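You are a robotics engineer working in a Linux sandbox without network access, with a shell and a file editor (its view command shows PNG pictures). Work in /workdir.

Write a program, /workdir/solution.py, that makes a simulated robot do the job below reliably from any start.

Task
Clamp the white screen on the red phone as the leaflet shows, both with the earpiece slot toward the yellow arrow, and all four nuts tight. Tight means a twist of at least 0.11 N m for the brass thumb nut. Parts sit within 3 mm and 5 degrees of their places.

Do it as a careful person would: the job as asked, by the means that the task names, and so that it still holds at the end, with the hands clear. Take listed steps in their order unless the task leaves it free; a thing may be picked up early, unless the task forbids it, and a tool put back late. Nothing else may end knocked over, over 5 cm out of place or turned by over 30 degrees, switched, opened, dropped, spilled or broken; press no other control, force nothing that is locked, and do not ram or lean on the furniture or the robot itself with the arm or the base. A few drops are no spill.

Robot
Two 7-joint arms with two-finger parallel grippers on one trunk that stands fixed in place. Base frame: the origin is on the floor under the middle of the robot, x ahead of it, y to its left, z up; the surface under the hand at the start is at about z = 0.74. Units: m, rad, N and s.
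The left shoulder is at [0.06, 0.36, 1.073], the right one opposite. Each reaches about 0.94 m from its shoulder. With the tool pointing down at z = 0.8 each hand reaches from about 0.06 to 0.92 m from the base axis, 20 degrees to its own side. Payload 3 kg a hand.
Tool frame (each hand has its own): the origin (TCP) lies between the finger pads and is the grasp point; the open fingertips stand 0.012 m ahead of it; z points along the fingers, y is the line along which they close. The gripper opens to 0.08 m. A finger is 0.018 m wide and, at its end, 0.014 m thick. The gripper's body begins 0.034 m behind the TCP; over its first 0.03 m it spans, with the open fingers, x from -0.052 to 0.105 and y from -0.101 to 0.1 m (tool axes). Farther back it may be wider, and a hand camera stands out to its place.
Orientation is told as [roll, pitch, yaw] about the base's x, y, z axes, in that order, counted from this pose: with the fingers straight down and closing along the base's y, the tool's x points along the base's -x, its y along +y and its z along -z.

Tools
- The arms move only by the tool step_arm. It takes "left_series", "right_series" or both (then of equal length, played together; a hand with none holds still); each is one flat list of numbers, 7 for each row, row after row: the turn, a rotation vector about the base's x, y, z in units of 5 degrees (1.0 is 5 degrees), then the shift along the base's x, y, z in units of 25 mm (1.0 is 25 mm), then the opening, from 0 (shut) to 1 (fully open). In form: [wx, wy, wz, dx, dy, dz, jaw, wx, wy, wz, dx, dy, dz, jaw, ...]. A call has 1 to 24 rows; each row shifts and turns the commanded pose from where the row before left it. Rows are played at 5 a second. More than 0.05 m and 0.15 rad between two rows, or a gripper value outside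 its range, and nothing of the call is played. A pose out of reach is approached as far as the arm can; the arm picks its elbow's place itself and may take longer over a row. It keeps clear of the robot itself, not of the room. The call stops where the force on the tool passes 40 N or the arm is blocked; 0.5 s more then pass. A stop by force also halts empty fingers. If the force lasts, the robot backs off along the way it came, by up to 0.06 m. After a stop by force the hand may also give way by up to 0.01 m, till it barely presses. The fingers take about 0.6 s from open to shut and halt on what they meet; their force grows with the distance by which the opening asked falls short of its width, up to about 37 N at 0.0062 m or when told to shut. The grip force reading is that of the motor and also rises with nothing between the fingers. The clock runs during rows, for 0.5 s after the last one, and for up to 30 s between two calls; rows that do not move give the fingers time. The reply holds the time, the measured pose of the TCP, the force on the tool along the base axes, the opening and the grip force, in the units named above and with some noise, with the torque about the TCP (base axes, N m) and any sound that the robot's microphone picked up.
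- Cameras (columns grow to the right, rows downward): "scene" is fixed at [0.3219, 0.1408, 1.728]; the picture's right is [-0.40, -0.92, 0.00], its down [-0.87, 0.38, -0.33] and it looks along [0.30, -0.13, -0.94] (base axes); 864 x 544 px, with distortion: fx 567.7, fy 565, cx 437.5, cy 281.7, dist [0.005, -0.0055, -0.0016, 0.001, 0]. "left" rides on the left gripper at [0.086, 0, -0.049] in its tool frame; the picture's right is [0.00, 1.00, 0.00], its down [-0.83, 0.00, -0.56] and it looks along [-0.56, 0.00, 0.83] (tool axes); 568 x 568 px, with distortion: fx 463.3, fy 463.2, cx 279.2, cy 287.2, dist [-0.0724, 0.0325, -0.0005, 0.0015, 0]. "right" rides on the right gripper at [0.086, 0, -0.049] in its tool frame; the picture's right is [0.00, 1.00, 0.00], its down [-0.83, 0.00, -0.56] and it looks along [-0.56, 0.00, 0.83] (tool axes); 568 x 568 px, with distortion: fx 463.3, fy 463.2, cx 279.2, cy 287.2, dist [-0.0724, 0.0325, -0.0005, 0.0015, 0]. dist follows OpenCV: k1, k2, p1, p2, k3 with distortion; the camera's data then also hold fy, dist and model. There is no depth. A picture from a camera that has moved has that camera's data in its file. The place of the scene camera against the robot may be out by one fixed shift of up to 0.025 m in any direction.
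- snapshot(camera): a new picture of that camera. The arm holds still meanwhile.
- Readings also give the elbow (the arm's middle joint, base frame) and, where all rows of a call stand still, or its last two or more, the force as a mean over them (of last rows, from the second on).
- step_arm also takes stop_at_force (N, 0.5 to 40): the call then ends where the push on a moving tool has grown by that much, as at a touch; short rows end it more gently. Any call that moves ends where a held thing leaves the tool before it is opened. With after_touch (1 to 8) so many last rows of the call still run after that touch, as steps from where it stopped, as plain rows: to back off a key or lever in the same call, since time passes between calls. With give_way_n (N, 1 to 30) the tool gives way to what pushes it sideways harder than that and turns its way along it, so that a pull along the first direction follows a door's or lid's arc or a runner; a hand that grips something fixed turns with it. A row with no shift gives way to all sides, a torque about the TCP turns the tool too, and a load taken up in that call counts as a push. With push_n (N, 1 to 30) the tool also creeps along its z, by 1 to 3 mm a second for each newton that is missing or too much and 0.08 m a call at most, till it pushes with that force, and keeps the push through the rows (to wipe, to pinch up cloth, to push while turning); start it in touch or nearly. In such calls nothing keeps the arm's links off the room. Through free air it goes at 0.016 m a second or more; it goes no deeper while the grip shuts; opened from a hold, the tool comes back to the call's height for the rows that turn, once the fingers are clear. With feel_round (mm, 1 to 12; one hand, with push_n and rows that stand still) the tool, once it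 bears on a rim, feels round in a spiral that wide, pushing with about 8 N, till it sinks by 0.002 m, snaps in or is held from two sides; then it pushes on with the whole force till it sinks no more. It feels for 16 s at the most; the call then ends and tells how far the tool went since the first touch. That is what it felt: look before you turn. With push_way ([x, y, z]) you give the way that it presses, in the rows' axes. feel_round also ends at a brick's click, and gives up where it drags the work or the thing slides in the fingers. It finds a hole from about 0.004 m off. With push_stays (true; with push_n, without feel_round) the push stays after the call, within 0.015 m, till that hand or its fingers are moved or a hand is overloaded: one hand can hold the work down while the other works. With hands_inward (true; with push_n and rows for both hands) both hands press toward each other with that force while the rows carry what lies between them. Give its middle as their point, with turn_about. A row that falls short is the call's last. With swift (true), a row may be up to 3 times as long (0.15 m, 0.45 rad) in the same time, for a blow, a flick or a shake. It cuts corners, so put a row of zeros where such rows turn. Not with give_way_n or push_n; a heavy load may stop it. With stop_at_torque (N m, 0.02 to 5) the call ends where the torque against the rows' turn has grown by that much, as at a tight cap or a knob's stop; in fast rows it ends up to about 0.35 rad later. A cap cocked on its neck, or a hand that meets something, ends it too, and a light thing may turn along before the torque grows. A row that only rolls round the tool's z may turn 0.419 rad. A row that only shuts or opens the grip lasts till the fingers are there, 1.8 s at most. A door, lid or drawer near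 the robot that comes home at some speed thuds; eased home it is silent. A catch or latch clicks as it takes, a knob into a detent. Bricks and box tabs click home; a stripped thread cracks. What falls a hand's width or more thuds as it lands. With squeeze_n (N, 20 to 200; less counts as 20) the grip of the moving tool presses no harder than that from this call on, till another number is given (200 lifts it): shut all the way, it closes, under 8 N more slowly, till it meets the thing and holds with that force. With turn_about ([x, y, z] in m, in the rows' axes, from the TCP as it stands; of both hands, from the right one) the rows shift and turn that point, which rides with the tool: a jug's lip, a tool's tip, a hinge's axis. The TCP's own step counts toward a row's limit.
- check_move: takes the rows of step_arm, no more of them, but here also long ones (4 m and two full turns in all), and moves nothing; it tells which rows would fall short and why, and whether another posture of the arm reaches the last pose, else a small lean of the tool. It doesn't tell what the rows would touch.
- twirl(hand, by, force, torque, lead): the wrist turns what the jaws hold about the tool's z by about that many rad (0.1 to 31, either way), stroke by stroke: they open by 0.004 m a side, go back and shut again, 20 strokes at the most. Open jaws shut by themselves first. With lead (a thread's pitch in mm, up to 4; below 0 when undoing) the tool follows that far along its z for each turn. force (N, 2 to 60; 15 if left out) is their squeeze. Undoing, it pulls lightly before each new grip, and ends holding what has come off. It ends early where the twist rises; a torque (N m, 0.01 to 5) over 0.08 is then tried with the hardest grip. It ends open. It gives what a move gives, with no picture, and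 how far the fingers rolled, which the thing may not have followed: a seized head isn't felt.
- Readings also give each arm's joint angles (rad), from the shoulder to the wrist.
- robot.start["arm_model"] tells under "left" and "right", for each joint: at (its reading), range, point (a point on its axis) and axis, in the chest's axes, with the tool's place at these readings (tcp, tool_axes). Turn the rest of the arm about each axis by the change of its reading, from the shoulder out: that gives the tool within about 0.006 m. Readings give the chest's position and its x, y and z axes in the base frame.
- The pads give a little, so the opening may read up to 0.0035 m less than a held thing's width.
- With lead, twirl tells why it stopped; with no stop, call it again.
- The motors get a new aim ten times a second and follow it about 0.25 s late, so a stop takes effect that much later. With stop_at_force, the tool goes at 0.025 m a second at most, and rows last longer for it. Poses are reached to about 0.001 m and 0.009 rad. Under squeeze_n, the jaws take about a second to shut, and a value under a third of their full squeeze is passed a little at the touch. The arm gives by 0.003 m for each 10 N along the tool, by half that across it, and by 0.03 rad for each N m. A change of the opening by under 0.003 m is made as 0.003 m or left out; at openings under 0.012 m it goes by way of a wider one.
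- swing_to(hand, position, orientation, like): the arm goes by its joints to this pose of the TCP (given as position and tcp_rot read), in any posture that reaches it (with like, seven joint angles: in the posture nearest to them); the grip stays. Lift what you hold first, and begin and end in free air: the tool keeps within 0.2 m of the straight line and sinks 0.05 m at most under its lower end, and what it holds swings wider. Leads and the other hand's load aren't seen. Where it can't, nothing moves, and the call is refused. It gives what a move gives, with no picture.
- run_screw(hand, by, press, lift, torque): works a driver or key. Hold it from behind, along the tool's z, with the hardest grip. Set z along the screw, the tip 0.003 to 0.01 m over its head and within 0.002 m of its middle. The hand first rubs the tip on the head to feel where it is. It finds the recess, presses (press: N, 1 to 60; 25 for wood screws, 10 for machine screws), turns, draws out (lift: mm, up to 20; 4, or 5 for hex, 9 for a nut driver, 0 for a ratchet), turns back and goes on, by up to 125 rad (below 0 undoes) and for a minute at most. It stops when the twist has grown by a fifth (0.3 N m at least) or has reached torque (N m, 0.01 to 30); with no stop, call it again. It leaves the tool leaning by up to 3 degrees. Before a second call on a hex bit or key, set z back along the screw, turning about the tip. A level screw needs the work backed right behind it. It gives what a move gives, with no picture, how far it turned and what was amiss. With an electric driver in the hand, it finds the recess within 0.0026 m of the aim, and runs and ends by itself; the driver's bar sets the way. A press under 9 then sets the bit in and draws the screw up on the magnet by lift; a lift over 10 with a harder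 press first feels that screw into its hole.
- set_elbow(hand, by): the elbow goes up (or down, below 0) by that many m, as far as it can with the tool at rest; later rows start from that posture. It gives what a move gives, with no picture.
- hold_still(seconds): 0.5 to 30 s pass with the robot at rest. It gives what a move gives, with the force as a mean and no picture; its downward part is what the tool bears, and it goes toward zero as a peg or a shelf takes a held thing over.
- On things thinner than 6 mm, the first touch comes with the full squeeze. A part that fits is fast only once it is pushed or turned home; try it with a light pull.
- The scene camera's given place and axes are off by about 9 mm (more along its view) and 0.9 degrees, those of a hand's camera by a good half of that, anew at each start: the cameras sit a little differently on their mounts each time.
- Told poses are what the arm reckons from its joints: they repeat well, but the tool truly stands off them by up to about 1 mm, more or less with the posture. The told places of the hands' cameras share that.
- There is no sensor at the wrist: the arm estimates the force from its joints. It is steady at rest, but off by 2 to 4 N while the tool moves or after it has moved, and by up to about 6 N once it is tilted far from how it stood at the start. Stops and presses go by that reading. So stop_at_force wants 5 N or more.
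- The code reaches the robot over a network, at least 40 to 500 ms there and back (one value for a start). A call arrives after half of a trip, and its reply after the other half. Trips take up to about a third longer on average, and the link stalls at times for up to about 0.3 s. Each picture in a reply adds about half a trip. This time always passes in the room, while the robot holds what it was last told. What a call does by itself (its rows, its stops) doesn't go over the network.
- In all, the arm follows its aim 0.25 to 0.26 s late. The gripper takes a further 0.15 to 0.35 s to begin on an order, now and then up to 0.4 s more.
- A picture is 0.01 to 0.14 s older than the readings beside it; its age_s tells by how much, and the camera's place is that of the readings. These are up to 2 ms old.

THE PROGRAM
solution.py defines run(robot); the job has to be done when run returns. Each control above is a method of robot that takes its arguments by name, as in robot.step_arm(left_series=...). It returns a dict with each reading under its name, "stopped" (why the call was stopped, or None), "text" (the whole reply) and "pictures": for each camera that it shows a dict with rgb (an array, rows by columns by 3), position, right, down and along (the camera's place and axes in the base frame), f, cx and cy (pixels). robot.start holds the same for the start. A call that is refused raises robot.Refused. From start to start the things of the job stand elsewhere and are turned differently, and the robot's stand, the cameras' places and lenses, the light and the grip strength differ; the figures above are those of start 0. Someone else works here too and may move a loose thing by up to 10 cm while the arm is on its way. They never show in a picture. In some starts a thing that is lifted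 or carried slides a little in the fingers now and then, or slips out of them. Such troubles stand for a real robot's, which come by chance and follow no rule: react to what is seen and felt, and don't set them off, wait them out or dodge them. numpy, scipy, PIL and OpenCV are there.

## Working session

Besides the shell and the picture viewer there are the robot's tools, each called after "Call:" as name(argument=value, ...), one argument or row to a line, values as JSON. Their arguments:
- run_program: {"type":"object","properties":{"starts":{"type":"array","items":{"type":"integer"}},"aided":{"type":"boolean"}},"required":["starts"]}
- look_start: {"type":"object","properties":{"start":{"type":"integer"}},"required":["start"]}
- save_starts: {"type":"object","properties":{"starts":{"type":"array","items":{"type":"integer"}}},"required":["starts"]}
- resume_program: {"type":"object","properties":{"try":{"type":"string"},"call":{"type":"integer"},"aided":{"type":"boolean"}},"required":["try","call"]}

Start 0 reads:
t: 0.0
left_position: [0.5285, 0.3005, 1.0587]
left_tcp_rot: [0.0, 0.002, 0.002]
left_ft_force: [0.0, 0.0, 0.0]
left_moment: [0.0, 0.0, 0.0]
left_finger_gap: 0.08
left_finger_force: 0.0
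left_joint angles: [0.026, -0.209, 0.096, 2.339, 0.024, 1.014, 0.108]
left_elbow: [0.074, 0.3519, 1.399]
right_position: [0.5649, -0.1955, 1.0162]
right_tcp_rot: [0.0, 0.0, 0.0]
right_ft_force: [0.0, 0.0, 0.0]
right_moment: [0.0, 0.0, 0.0]
right_finger_gap: 0.08
right_finger_force: 0.0
right_joint angles: [0.237, 0.012, 0.077, 2.203, -0.002, 0.927, 0.316]
right_elbow: [0.142, -0.333, 1.3881]
chest position: [-0.0, 0.0001, 1.0729]
chest axes: [[1.0, 0.0004, 0.0], [-0.0004, 1.0, 0.0], [0.0, 0.0, 1.0]]
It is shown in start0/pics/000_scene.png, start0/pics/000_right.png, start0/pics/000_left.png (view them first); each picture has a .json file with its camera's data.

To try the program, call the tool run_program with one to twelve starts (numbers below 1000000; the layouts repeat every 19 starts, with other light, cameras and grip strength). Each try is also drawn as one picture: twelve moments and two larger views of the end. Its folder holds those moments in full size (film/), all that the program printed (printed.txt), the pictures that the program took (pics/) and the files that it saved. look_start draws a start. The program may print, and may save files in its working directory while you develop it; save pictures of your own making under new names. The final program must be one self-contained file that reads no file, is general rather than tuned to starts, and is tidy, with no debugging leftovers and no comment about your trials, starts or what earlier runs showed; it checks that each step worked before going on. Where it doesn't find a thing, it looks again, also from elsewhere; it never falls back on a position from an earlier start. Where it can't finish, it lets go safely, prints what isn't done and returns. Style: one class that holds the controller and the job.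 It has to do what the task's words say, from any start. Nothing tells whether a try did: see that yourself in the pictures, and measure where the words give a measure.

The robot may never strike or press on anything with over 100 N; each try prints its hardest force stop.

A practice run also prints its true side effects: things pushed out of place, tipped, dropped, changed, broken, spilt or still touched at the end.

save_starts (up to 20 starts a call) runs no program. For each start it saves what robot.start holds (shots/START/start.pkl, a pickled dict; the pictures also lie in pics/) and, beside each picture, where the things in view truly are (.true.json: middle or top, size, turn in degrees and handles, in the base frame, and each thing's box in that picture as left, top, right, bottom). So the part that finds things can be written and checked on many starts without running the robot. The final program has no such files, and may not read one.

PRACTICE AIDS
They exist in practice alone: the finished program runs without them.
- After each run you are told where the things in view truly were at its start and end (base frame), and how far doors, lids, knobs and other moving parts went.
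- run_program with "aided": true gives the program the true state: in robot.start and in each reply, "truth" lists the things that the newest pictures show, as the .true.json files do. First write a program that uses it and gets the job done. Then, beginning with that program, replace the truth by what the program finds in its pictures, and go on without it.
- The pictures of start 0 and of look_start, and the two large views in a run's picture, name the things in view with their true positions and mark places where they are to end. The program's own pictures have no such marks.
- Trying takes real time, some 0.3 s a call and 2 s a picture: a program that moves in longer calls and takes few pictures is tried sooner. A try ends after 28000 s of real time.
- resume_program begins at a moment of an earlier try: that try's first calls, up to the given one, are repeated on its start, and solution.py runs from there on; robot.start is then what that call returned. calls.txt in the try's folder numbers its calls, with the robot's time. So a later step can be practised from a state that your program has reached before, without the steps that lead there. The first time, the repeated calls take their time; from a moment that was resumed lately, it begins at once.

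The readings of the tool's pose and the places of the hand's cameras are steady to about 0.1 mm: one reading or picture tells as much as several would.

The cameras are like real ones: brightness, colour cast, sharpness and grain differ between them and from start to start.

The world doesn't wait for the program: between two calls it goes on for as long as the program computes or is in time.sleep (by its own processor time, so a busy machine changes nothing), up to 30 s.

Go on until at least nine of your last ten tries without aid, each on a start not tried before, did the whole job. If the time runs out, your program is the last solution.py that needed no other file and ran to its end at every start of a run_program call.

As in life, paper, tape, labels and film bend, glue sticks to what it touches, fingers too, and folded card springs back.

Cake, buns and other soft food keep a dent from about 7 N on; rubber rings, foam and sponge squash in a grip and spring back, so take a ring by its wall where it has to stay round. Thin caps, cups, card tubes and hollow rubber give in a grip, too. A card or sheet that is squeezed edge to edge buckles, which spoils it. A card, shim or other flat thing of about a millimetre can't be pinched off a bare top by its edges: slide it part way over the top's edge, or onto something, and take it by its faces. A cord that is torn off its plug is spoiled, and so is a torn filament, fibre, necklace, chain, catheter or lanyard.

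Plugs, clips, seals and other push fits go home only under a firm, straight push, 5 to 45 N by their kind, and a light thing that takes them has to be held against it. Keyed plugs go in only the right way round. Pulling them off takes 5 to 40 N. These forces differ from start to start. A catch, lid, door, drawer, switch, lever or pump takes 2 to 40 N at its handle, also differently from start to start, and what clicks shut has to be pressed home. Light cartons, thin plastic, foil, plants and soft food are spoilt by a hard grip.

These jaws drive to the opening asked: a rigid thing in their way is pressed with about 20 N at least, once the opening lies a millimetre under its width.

```bash
cd /workdir; ls -laR . | head -50; cat start0/pics/*.json; nproc; free -g
```

```text
.:
total 16
drwxr-xr-x  4 agent agent 4096 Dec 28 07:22 .
drwxr-xr-x 22 root  root  4096 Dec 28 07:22 ..
drwxr-xr-x  2 agent agent 4096 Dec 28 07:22 pics
drwxr-xr-x  3 agent agent 4096 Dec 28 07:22 start0

./pics:
total 8
drwxr-xr-x 2 agent agent 4096 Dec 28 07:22 .
drwxr-xr-x 4 agent agent 4096 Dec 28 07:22 ..

./start0:
total 12
drwxr-xr-x 3 agent agent 4096 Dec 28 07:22 .
drwxr-xr-x 4 agent agent 4096 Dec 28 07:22 ..
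drwxr-xr-x 2 agent agent 4096 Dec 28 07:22 pics

./start0/pics:
total 1536
drwxr-xr-x 2 agent agent   4096 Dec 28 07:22 .
drwxr-xr-x 3 agent agent   4096 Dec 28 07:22 ..
-rw-r--r-- 1 agent agent    275 Jan  1  1970 000_left.json
-rw-r--r-- 1 agent agent 407561 Jan  1  1970 000_left.png
-rw-r--r-- 1 agent agent    275 Jan  1  1970 000_right.json
-rw-r--r-- 1 agent agent 382008 Jan  1  1970 000_right.png
-rw-r--r-- 1 agent agent    273 Jan  1  1970 000_scene.json
-rw-r--r-- 1 agent agent 754377 Jan  1  1970 000_scene.png
{"position": [0.4424, 0.2998, 1.1071], "right": [-0.0026, 1.0, -0.0012], "down": [0.8266, 0.0028, 0.5628], "along": [0.5628, 0.0004, -0.8266], "f": 463.3, "cx": 279.2, "cy": 287.2, "fy": 463.2, "dist": [-0.0724, 0.0325, -0.0005, 0.0015, 0], "model": "radial", "age_s": 0.034}{"position": [0.4798, -0.1952, 1.0651], "right": [-0.0017, 1.0, -0.0005], "down": [0.8259, 0.0017, 0.5637], "along": [0.5637, 0.0005, -0.826], "f": 463.3, "cx": 279.2, "cy": 287.2, "fy": 463.2, "dist": [-0.0724, 0.0325, -0.0005, 0.0015, 0], "model": "radial", "age_s": 0.035}{"position": [0.3219, 0.1408, 1.728], "right": [-0.398, -0.9174, 0.0], "down": [-0.8666, 0.376, -0.3281], "along": [0.3009, -0.1306, -0.9447], "f": 567.7, "cx": 437.5, "cy": 281.7, "fy": 565.0, "dist": [0.005, -0.0055, -0.0016, 0.001, 0], "model": "radial", "age_s": 0.106}2
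               total        used        free      shared  buff/cache   available
Mem:               3           0           3           0           0           3
Swap:              0           0           0
```

View /workdir/start0/pics/000_scene.png

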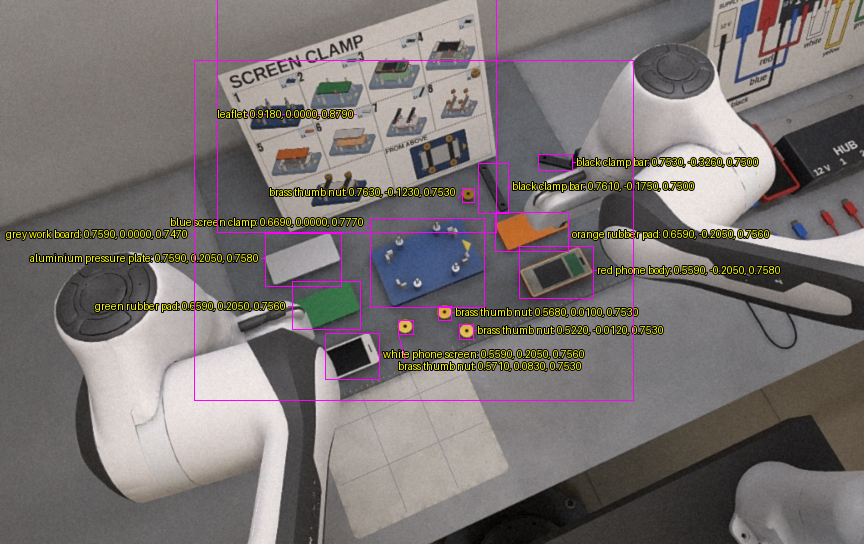

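View /workdir/start0/pics/000_right.png

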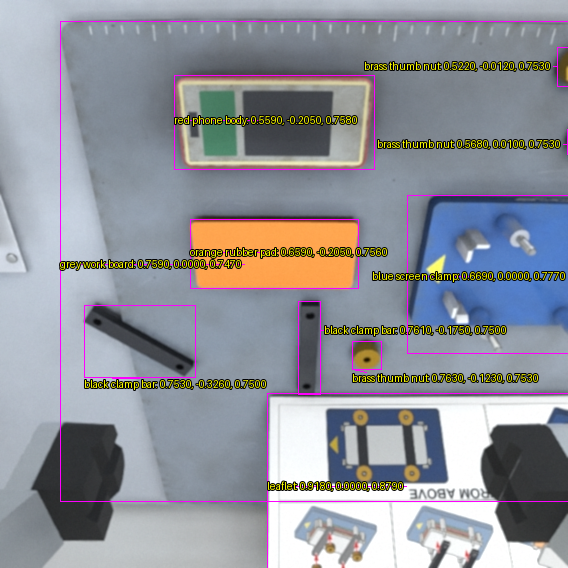

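View /workdir/start0/pics/000_left.png

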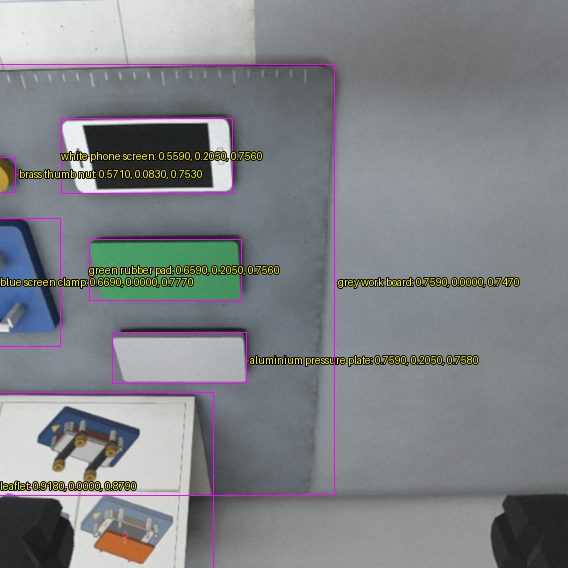

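Call:
save_starts(
  starts=[0,1,2,3,4,5,6,7,8,9,10,11,12,13,14,15,16,17,18],
)

```text
shots/0: start.pkl, pics/000_scene.true.json, pics/000_right.true.json, pics/000_left.true.json
shots/1: start.pkl, pics/000_scene.true.json, pics/000_right.true.json, pics/000_left.true.json
shots/2: start.pkl, pics/000_scene.true.json, pics/000_right.true.json, pics/000_left.true.json
shots/3: start.pkl, pics/000_scene.true.json, pics/000_right.true.json, pics/000_left.true.json
shots/4: start.pkl, pics/000_scene.true.json, pics/000_right.true.json, pics/000_left.true.json
shots/5: start.pkl, pics/000_scene.true.json, pics/000_right.true.json, pics/000_left.true.json
shots/6: start.pkl, pics/000_scene.true.json, pics/000_right.true.json, pics/000_left.true.json
shots/7: start.pkl, pics/000_scene.true.json, pics/000_right.true.json, pics/000_left.true.json
shots/8: start.pkl, pics/000_scene.true.json, pics/000_right.true.json, pics/000_left.true.json
shots/9: start.pkl, pics/000_scene.true.json, pics/000_right.true.json, pics/000_left.true.json
shots/10: start.pkl, pics/000_scene.true.json, pics/000_right.true.json, pics/000_left.true.json
shots/11: start.pkl, pics/000_scene.true.json, pics/000_right.true.json, pics/000_left.true.json
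shots/12: start.pkl, pics/000_scene.true.json, pics/000_right.true.json, pics/000_left.true.json
shots/13: start.pkl, pics/000_scene.true.json, pics/000_right.true.json, pics/000_left.true.json
shots/14: start.pkl, pics/000_scene.true.json, pics/000_right.true.json, pics/000_left.true.json
shots/15: start.pkl, pics/000_scene.true.json, pics/000_right.true.json, pics/000_left.true.json
shots/16: start.pkl, pics/000_scene.true.json, pics/000_right.true.json, pics/000_left.true.json
shots/17: start.pkl, pics/000_scene.true.json, pics/000_right.true.json, pics/000_left.true.json
shots/18: start.pkl, pics/000_scene.true.json, pics/000_right.true.json, pics/000_left.true.json
```

```bash
cd /workdir; ls -R shots/0; cat shots/0/pics/000_scene.true.json; echo; python3 -c "
import pickle
d=pickle.load(open('shots/0/start.pkl','rb'))
for k,v in d.items():
    if k=='pictures':
        for c,p in v.items(): print(c,{a:(b if a!='rgb' else b.shape) for a,b in p.items()})
    else: print(k,repr(v))
"; python3 -c "import cv2,scipy,numpy,sys;print(cv2.__version__,scipy.__version__,numpy.__version__,sys.version)"; pip list 2>/dev/null
```

```text
shots/0:
pics
start.pkl

shots/0/pics:
000_left.json
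000_left.png
000_left.true.json
000_right.json
000_right.png
000_right.true.json
000_scene.json
000_scene.png
000_scene.true.json
{"time_s": 0.0, "things": [{"name": "green rubber pad", "centre": [0.659, 0.205, 0.756], "size": [0.124, 0.058, 0.005], "yaw": -90.0, "tilt": 0, "foot_top_z": [0.754, 0.759], "box": [292, 281, 360, 329]}, {"name": "red phone body", "centre": [0.559, -0.205, 0.758], "size": [0.124, 0.058, 0.008], "yaw": -90.0, "tilt": 0, "foot_top_z": [0.754, 0.762], "box": [519, 246, 593, 298]}, {"name": "white phone screen", "centre": [0.559, 0.205, 0.756], "size": [0.121, 0.055, 0.003], "yaw": -90.0, "tilt": 0, "foot_top_z": [0.754, 0.757], "box": [325, 333, 379, 379]}, {"name": "orange rubber pad", "centre": [0.659, -0.205, 0.756], "size": [0.124, 0.058, 0.005], "yaw": -90.0, "tilt": 0, "foot_top_z": [0.754, 0.759], "box": [495, 212, 568, 251]}, {"name": "aluminium pressure plate", "centre": [0.759, 0.205, 0.758], "size": [0.124, 0.058, 0.008], "yaw": -90.0, "tilt": 0, "foot_top_z": [0.754, 0.762], "box": [265, 233, 341, 286]}, {"name": "black clamp bar", "centre": [0.761, -0.175, 0.75], "size": [0.016, 0.104, 0.009], "yaw": -90.0, "tilt": 0, "foot_top_z": [0.746, 0.755], "box": [478, 163, 508, 213]}, {"name": "black clamp bar", "centre": [0.753, -0.326, 0.75], "size": [0.016, 0.104, 0.009], "yaw": -38.0, "tilt": 0, "foot_top_z": [0.746, 0.755], "box": [538, 154, 572, 170]}, {"name": "brass thumb nut", "centre": [0.571, 0.083, 0.753], "size": [0.024, 0.024, 0.015], "yaw": 161.0, "tilt": 0, "foot_top_z": [0.746, 0.761], "box": [398, 320, 413, 334]}, {"name": "brass thumb nut", "centre": [0.568, 0.01, 0.753], "size": [0.024, 0.024, 0.015], "yaw": -2.0, "tilt": 0, "foot_top_z": [0.746, 0.761], "box": [438, 306, 451, 320]}, {"name": "brass thumb nut", "centre":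 [0.522, -0.012, 0.753], "size": [0.024, 0.024, 0.015], "yaw": 63.0, "tilt": 0, "foot_top_z": [0.746, 0.761], "box": [459, 324, 473, 339]}, {"name": "brass thumb nut", "centre": [0.763, -0.123, 0.753], "size": [0.024, 0.024, 0.015], "yaw": -165.0, "tilt": 0, "foot_top_z": [0.746, 0.761], "box": [462, 188, 474, 202]}, {"name": "blue screen clamp", "centre": [0.669, 0.0, 0.777], "size": [0.18, 0.112, 0.062], "yaw": -90.0, "tilt": 0, "foot_top_z": [0.746, 0.808], "box": [370, 218, 484, 307]}, {"name": "grey work board", "centre": [0.759, 0.0, 0.747], "size": [0.68, 0.52, 0.014], "yaw": -90.0, "tilt": 0, "foot_top_z": [0.74, 0.754], "box": [194, 60, 633, 400]}, {"name": "leaflet", "centre": [0.918, 0.0, 0.879], "size": [0.42, 0.193, 0.265], "yaw": -90.0, "tilt": 0, "foot_top_z": [0.746, 1.011], "box": [217, -1, 496, 232]}]}
stopped None
text 't: 0.0\nleft_position: [0.5285, 0.3005, 1.0587]\nleft_tcp_rot: [0.0, 0.002, 0.002]\nleft_ft_force: [0.0, 0.0, 0.0]\nleft_moment: [0.0, 0.0, 0.0]\nleft_finger_gap: 0.08\nleft_finger_force: 0.0\nleft_joint angles: [0.026, -0.209, 0.096, 2.339, 0.024, 1.014, 0.108]\nleft_elbow: [0.074, 0.3519, 1.399]\nright_position: [0.5649, -0.1955, 1.0162]\nright_tcp_rot: [0.0, 0.0, 0.0]\nright_ft_force: [0.0, 0.0, 0.0]\nright_moment: [0.0, 0.0, 0.0]\nright_finger_gap: 0.08\nright_finger_force: 0.0\nright_joint angles: [0.237, 0.012, 0.077, 2.203, -0.002, 0.927, 0.316]\nright_elbow: [0.142, -0.333, 1.3881]\nchest position: [-0.0, 0.0001, 1.0729]\nchest axes: [[1.0, 0.0004, 0.0], [-0.0004, 1.0, 0.0], [0.0, 0.0, 1.0]]'
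t 0.0
left_position [0.5285, 0.3005, 1.0587]
left_tcp_rot [0.0, 0.002, 0.002]
left_ft_force [0.0, 0.0, 0.0]
left_moment [0.0, 0.0, 0.0]
left_finger_gap 0.08
left_finger_force 0.0
left_joint angles [0.026, -0.209, 0.096, 2.339, 0.024, 1.014, 0.108]
left_elbow [0.074, 0.3519, 1.399]
right_position [0.5649, -0.1955, 1.0162]
right_tcp_rot [0.0, 0.0, 0.0]
right_ft_force [0.0, 0.0, 0.0]
right_moment [0.0, 0.0, 0.0]
right_finger_gap 0.08
right_finger_force 0.0
right_joint angles [0.237, 0.012, 0.077, 2.203, -0.002, 0.927, 0.316]
right_elbow [0.142, -0.333, 1.3881]
chest position [-0.0, 0.0001, 1.0729]
chest axes [[1.0, 0.0004, 0.0], [-0.0004, 1.0, 0.0], [0.0, 0.0, 1.0]]
scene {'position': array([0.3219, 0.1408, 1.728 ]), 'right': array([-0.398 , -0.9174,  0.    ]), 'down': array([-0.8666,  0.376 , -0.3281]), 'along': array([ 0.3009, -0.1306, -0.9447]), 'f': 567.7, 'cx': 437.5, 'cy': 281.7, 'fy': 565.0, 'dist': array([ 0.005 , -0.0055, -0.0016,  0.001 ,  0.    ]), 'model': 'radial', 'age_s': 0.106, 'rgb': (544, 864, 3)}
right {'position': array([ 0.4798, -0.1952,  1.0651]), 'right': array([-1.7e-03,  1.0e+00, -5.0e-04]), 'down': array([0.8259, 0.0017, 0.5637]), 'along': array([ 5.637e-01,  5.000e-04, -8.260e-01]), 'f': 463.3, 'cx': 279.2, 'cy': 287.2, 'fy': 463.2, 'dist': array([-0.0724,  0.0325, -0.0005,  0.0015,  0.    ]), 'model': 'radial', 'age_s': 0.035, 'rgb': (568, 568, 3)}
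left {'position': array([0.4424, 0.2998, 1.1071]), 'right': array([-0.0026,  1.    , -0.0012]), 'down': array([0.8266, 0.0028, 0.5628]), 'along': array([ 5.628e-01,  4.000e-04, -8.266e-01]), 'f': 463.3, 'cx': 279.2, 'cy': 287.2, 'fy': 463.2, 'dist': array([-0.0724,  0.0325, -0.0005,  0.0015,  0.    ]), 'model': 'radial', 'age_s': 0.034, 'rgb': (568, 568, 3)}
arm_model {'left': {'at': [0.02635, -0.20996, 0.09634, 2.33787, 0.02461, 1.01386, 0.10873], 'range': [[-2.86234, 2.86234], [-1.72788, 1.72788], [-2.86234, 2.86234], [0.10472, 3.03687], [-2.86234, 2.86234], [-0.57596, 3.12414], [-3.64774, 2.07694]], 'point': [[0.06, 0.36, 0.0], [0.06, 0.36, 0.0], [-0.0058, 0.3617, 0.3091], [0.0743, 0.3517, 0.3262], [0.4413, 0.3099, 0.1928], [0.4413, 0.3099, 0.1928], [0.5287, 0.3004, 0.0857]], 'axis': [[0.0, 0.0, -1.0], [0.0264, 0.9997, 0.0], [0.2083, -0.0055, -0.9781], [0.1202, 0.9925, 0.02], [-0.8434, 0.0915, 0.5295], [0.1073, 0.9942, -0.0008], [0.0011, 0.0007, 1.0]], 'slides': [False, False, False, False, False, False, False], 'tcp': [0.5286, 0.3003, -0.0143], 'tool_axes': [[-1.0, -0.0012, 0.0011], [-0.0012, 1.0, -0.0007], [-0.0011, -0.0007, -1.0]]}, 'right': {'at': [0.23754, 0.01274, 0.07732, 2.20261, -0.00122, 0.9266, 0.31556], 'range': [[-2.86234, 2.86234], [-1.72788, 1.72788], [-2.86234, 2.86234], [0.10472, 3.03687], [-2.86234, 2.86234], [-0.57596, 3.12414], [-3.64774, 2.07694]], 'point': [[0.06, -0.36, 0.0], [0.06, -0.36, 0.0], [0.0639, -0.3591, 0.316], [0.1423, -0.3335, 0.3149], [0.4813, -0.223, 0.1502], [0.4813, -0.223, 0.1502], [0.5649, -0.1957, 0.0432]], 'axis': [[0.0, 0.0, 1.0], [-0.2353, 0.9719, 0.0], [0.0123, 0.003, 0.9999], [-0.3096, 0.9509, 0.001], [0.76, 0.2481, -0.6008], [-0.3104, 0.9506, 0.0], [-0.0002, -0.0001, -1.0]], 'slides': [False, False, False, False, False,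 False, False], 'tcp': [0.5649, -0.1957, -0.0568], 'tool_axes': [[-1.0, -0.0001, 0.0002], [-0.0001, 1.0, -0.0001], [-0.0002, -0.0001, -1.0]]}}
4.12.0 1.16.1 2.3.5 3.13.15 (main, Aug  5 2026, 12:25:43) [GCC 15.3.0]
```

```bash
cd /workdir; mkdir -p dev; python3 -c "
import pickle,cv2,numpy as np
ims=[]
for s in range(19):
    d=pickle.load(open(f'shots/{s}/start.pkl','rb'))
    im=d['pictures']['scene']['rgb'][:,:,::-1].copy()
    cv2.putText(im,str(s),(10,40),0,1.3,(0,0,255),3)
    ims.append(im)
ims.append(ims[0]*0)
for k in range(5):
    a=ims[4*k:4*k+4]
    cv2.imwrite(f'dev/m{k}.png',np.vstack([np.hstack(a[:2]),np.hstack(a[2:])]))
"
```

```text
(no output)
```

View /workdir/dev/m0.png

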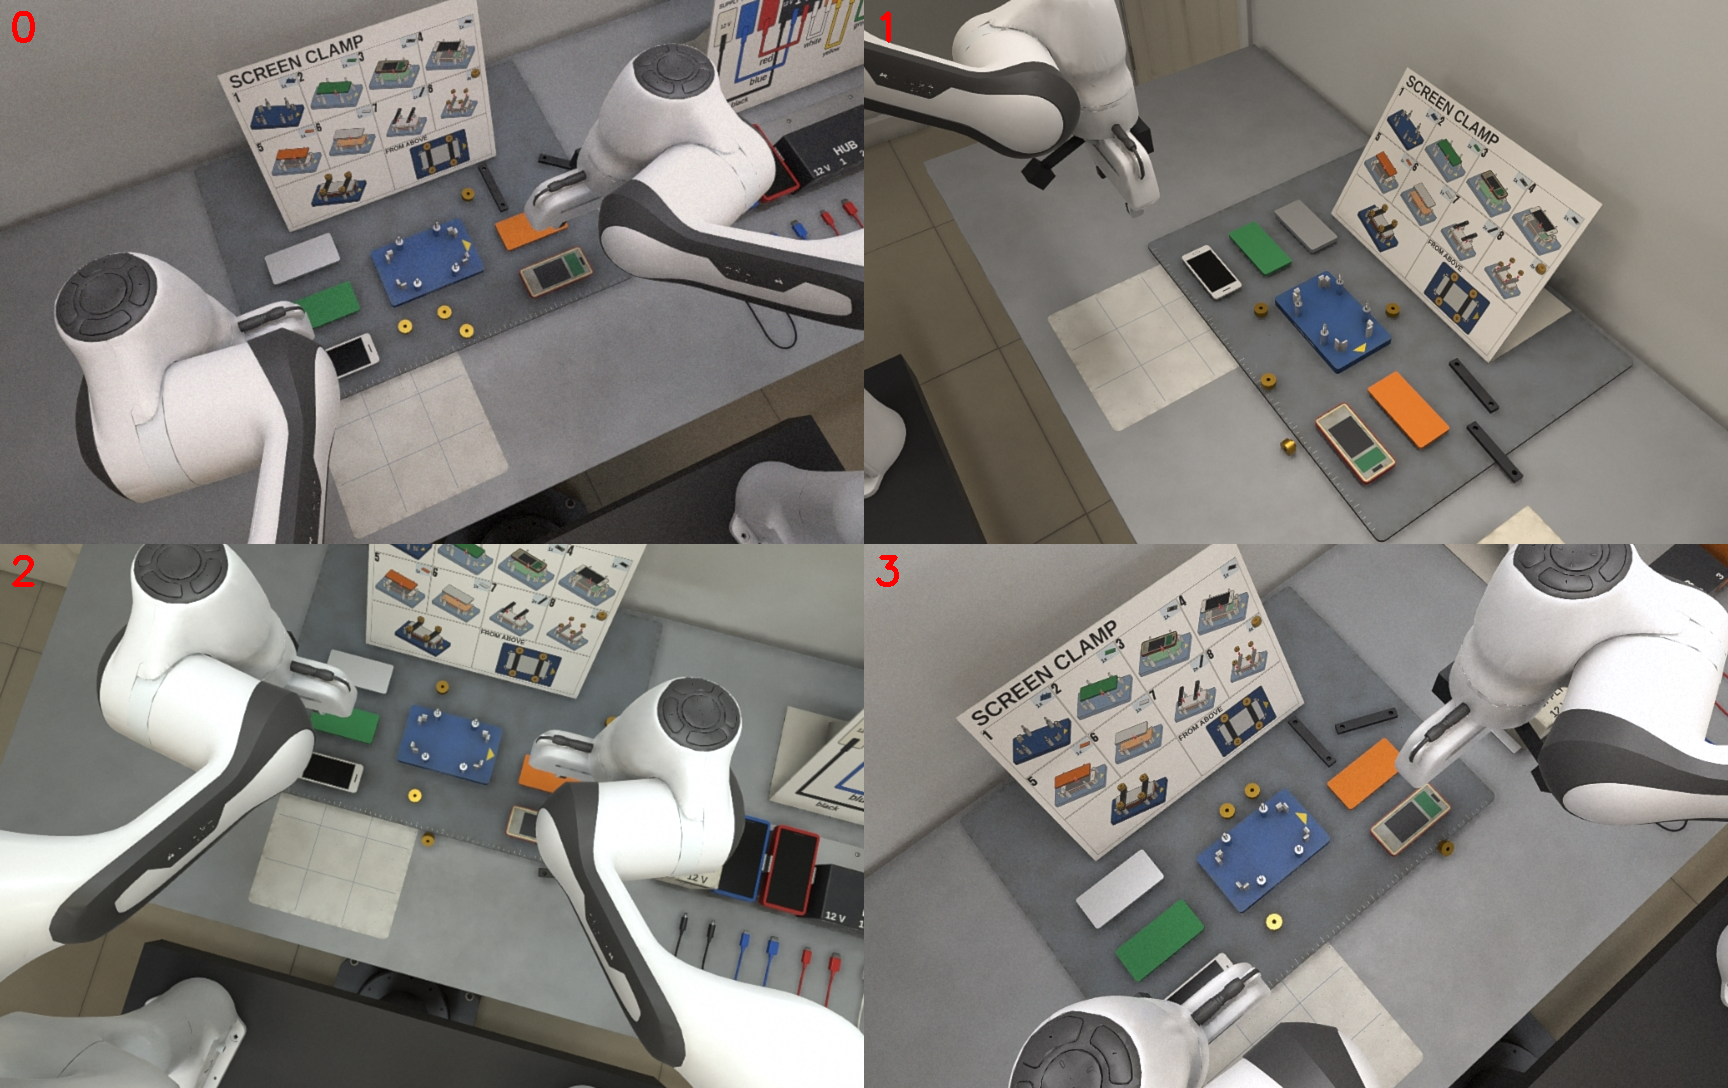

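View /workdir/dev/m1.png

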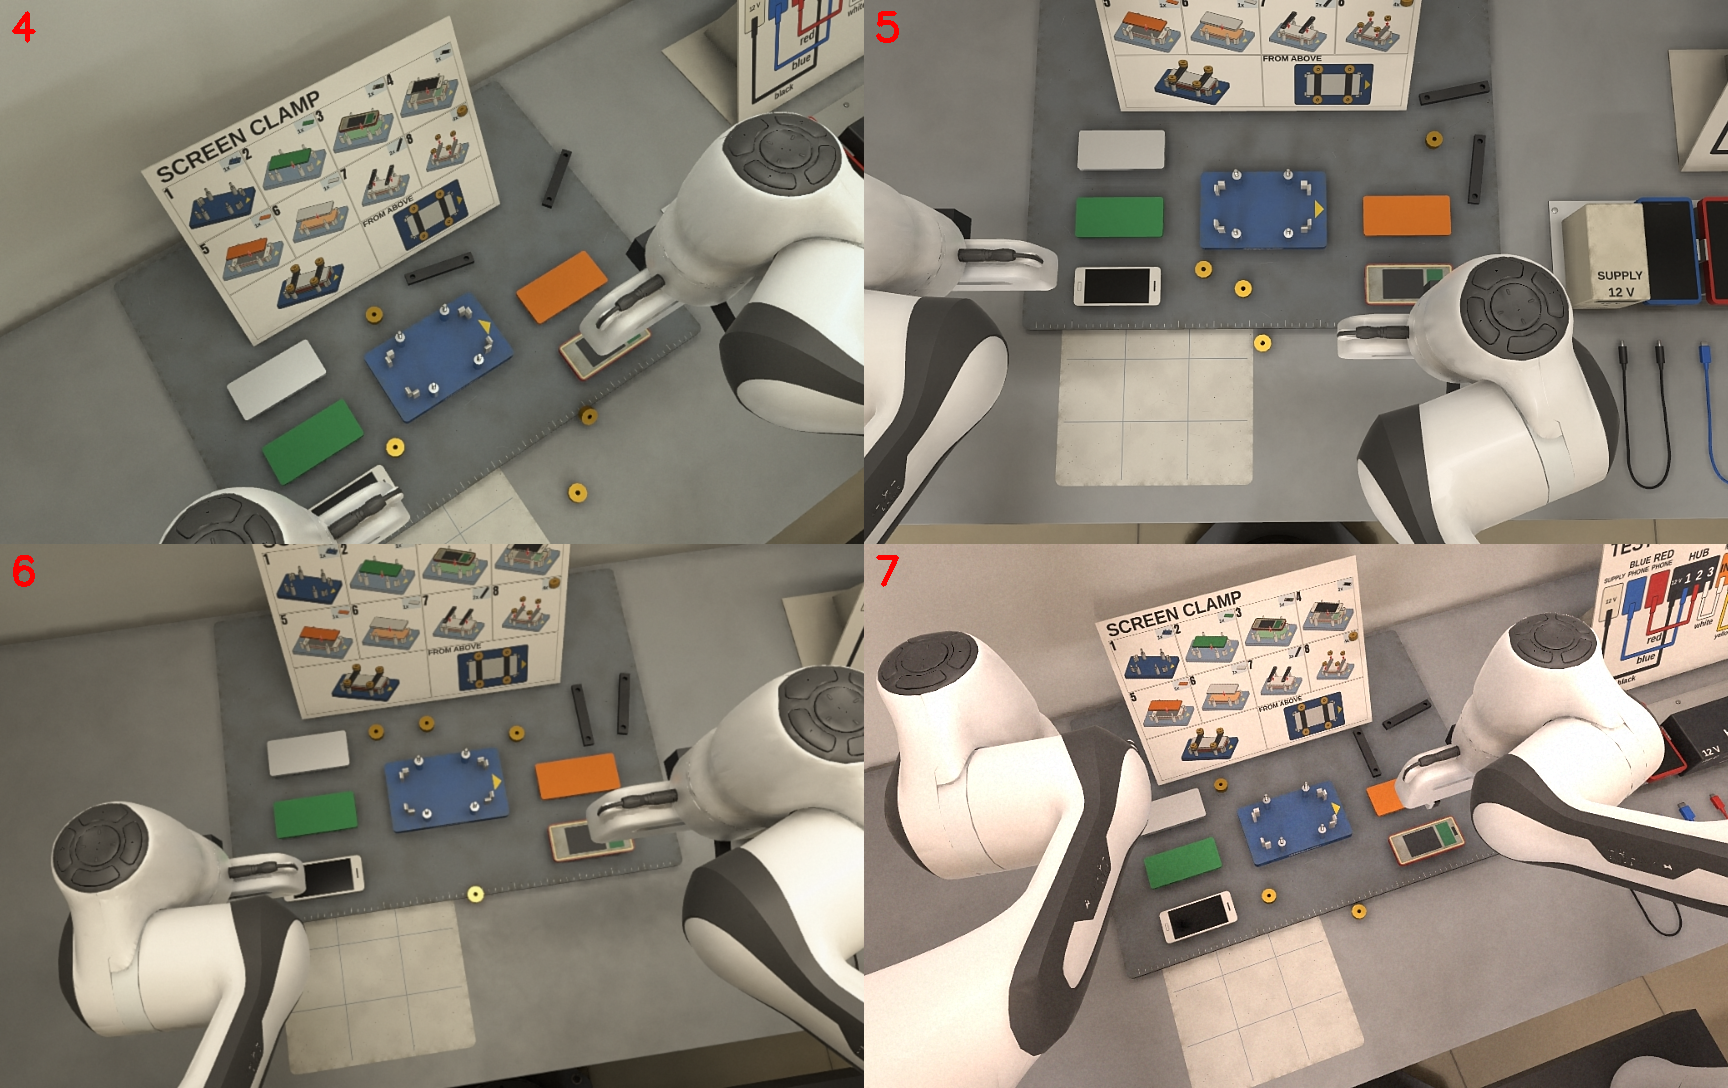

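```bash
cd /workdir; python3 -c "
import json,pickle
for s in range(19):
    th={}
    for c in ['scene','left','right']:
        for t in json.load(open(f'shots/{s}/pics/000_{c}.true.json'))['things']:
            th[(t['name'],tuple(t['centre']))]=t
    d=pickle.load(open(f'shots/{s}/start.pkl','rb'))
    print('==',s,d['left_position'],d['left_tcp_rot'],d['right_position'],d['right_tcp_rot'],d['chest position'])
    for k,t in sorted(th.items()):
        if t['name'] in('brass thumb nut','black clamp bar','blue screen clamp') or s<3: print('  ',t['name'][:16],t['centre'],t['yaw'],t['tilt'],t['foot_top_z'], t['size'] if s<3 else '')
"
```

```text
== 0 [0.5285, 0.3005, 1.0587] [0.0, 0.002, 0.002] [0.5649, -0.1955, 1.0162] [0.0, 0.0, 0.0] [-0.0, 0.0001, 1.0729]
   aluminium pressu [0.759, 0.205, 0.758] -90.0 0 [0.754, 0.762] [0.124, 0.058, 0.008]
   black clamp bar [0.753, -0.326, 0.75] -38.0 0 [0.746, 0.755] [0.016, 0.104, 0.009]
   black clamp bar [0.761, -0.175, 0.75] -90.0 0 [0.746, 0.755] [0.016, 0.104, 0.009]
   blue screen clam [0.669, 0.0, 0.777] -90.0 0 [0.746, 0.808] [0.18, 0.112, 0.062]
   brass thumb nut [0.522, -0.012, 0.753] 63.0 0 [0.746, 0.761] [0.024, 0.024, 0.015]
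   brass thumb nut [0.568, 0.01, 0.753] -2.0 0 [0.746, 0.761] [0.024, 0.024, 0.015]
   brass thumb nut [0.571, 0.083, 0.753] 161.0 0 [0.746, 0.761] [0.024, 0.024, 0.015]
   brass thumb nut [0.763, -0.123, 0.753] -165.0 0 [0.746, 0.761] [0.024, 0.024, 0.015]
   green rubber pad [0.659, 0.205, 0.756] -90.0 0 [0.754, 0.759] [0.124, 0.058, 0.005]
   grey work board [0.759, 0.0, 0.747] -90.0 0 [0.74, 0.754] [0.68, 0.52, 0.014]
   leaflet [0.918, 0.0, 0.879] -90.0 0 [0.746, 1.011] [0.42, 0.193, 0.265]
   orange rubber pa [0.659, -0.205, 0.756] -90.0 0 [0.754, 0.759] [0.124, 0.058, 0.005]
   red phone body [0.559, -0.205, 0.758] -90.0 0 [0.754, 0.762] [0.124, 0.058, 0.008]
   white phone scre [0.559, 0.205, 0.756] -90.0 0 [0.754, 0.757] [0.121, 0.055, 0.003]
== 1 [0.5142, 0.2962, 1.0644] [0.0, 0.003, -0.002] [0.4208, -0.5752, 0.9981] [0.0, -0.002, -0.003] [-0.0, -0.0001, 1.073]
   aluminium pressu [0.859, 0.355, 0.758] -90.0 0 [0.754, 0.762] [0.124, 0.058, 0.008]
   black clamp bar [0.818, -0.178, 0.75] 177.0 0 [0.746, 0.755] [0.016, 0.104, 0.009]
   black clamp bar [0.873, -0.077, 0.75] 175.0 0 [0.746, 0.755] [0.016, 0.104, 0.009]Traceback (most recent call last):
  File "<string>", line 11, in <module>
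    if t['name'] in('brass thumb nut','black clamp bar','blue screen clamp') or s<3: print('  ',t['name'][:16],t['centre'],t['yaw'],t['tilt'],t['foot_top_z'], t['size'] if s<3 else '')
                                                                                                                           ~^^^^^^^
KeyError: 'yaw'
```

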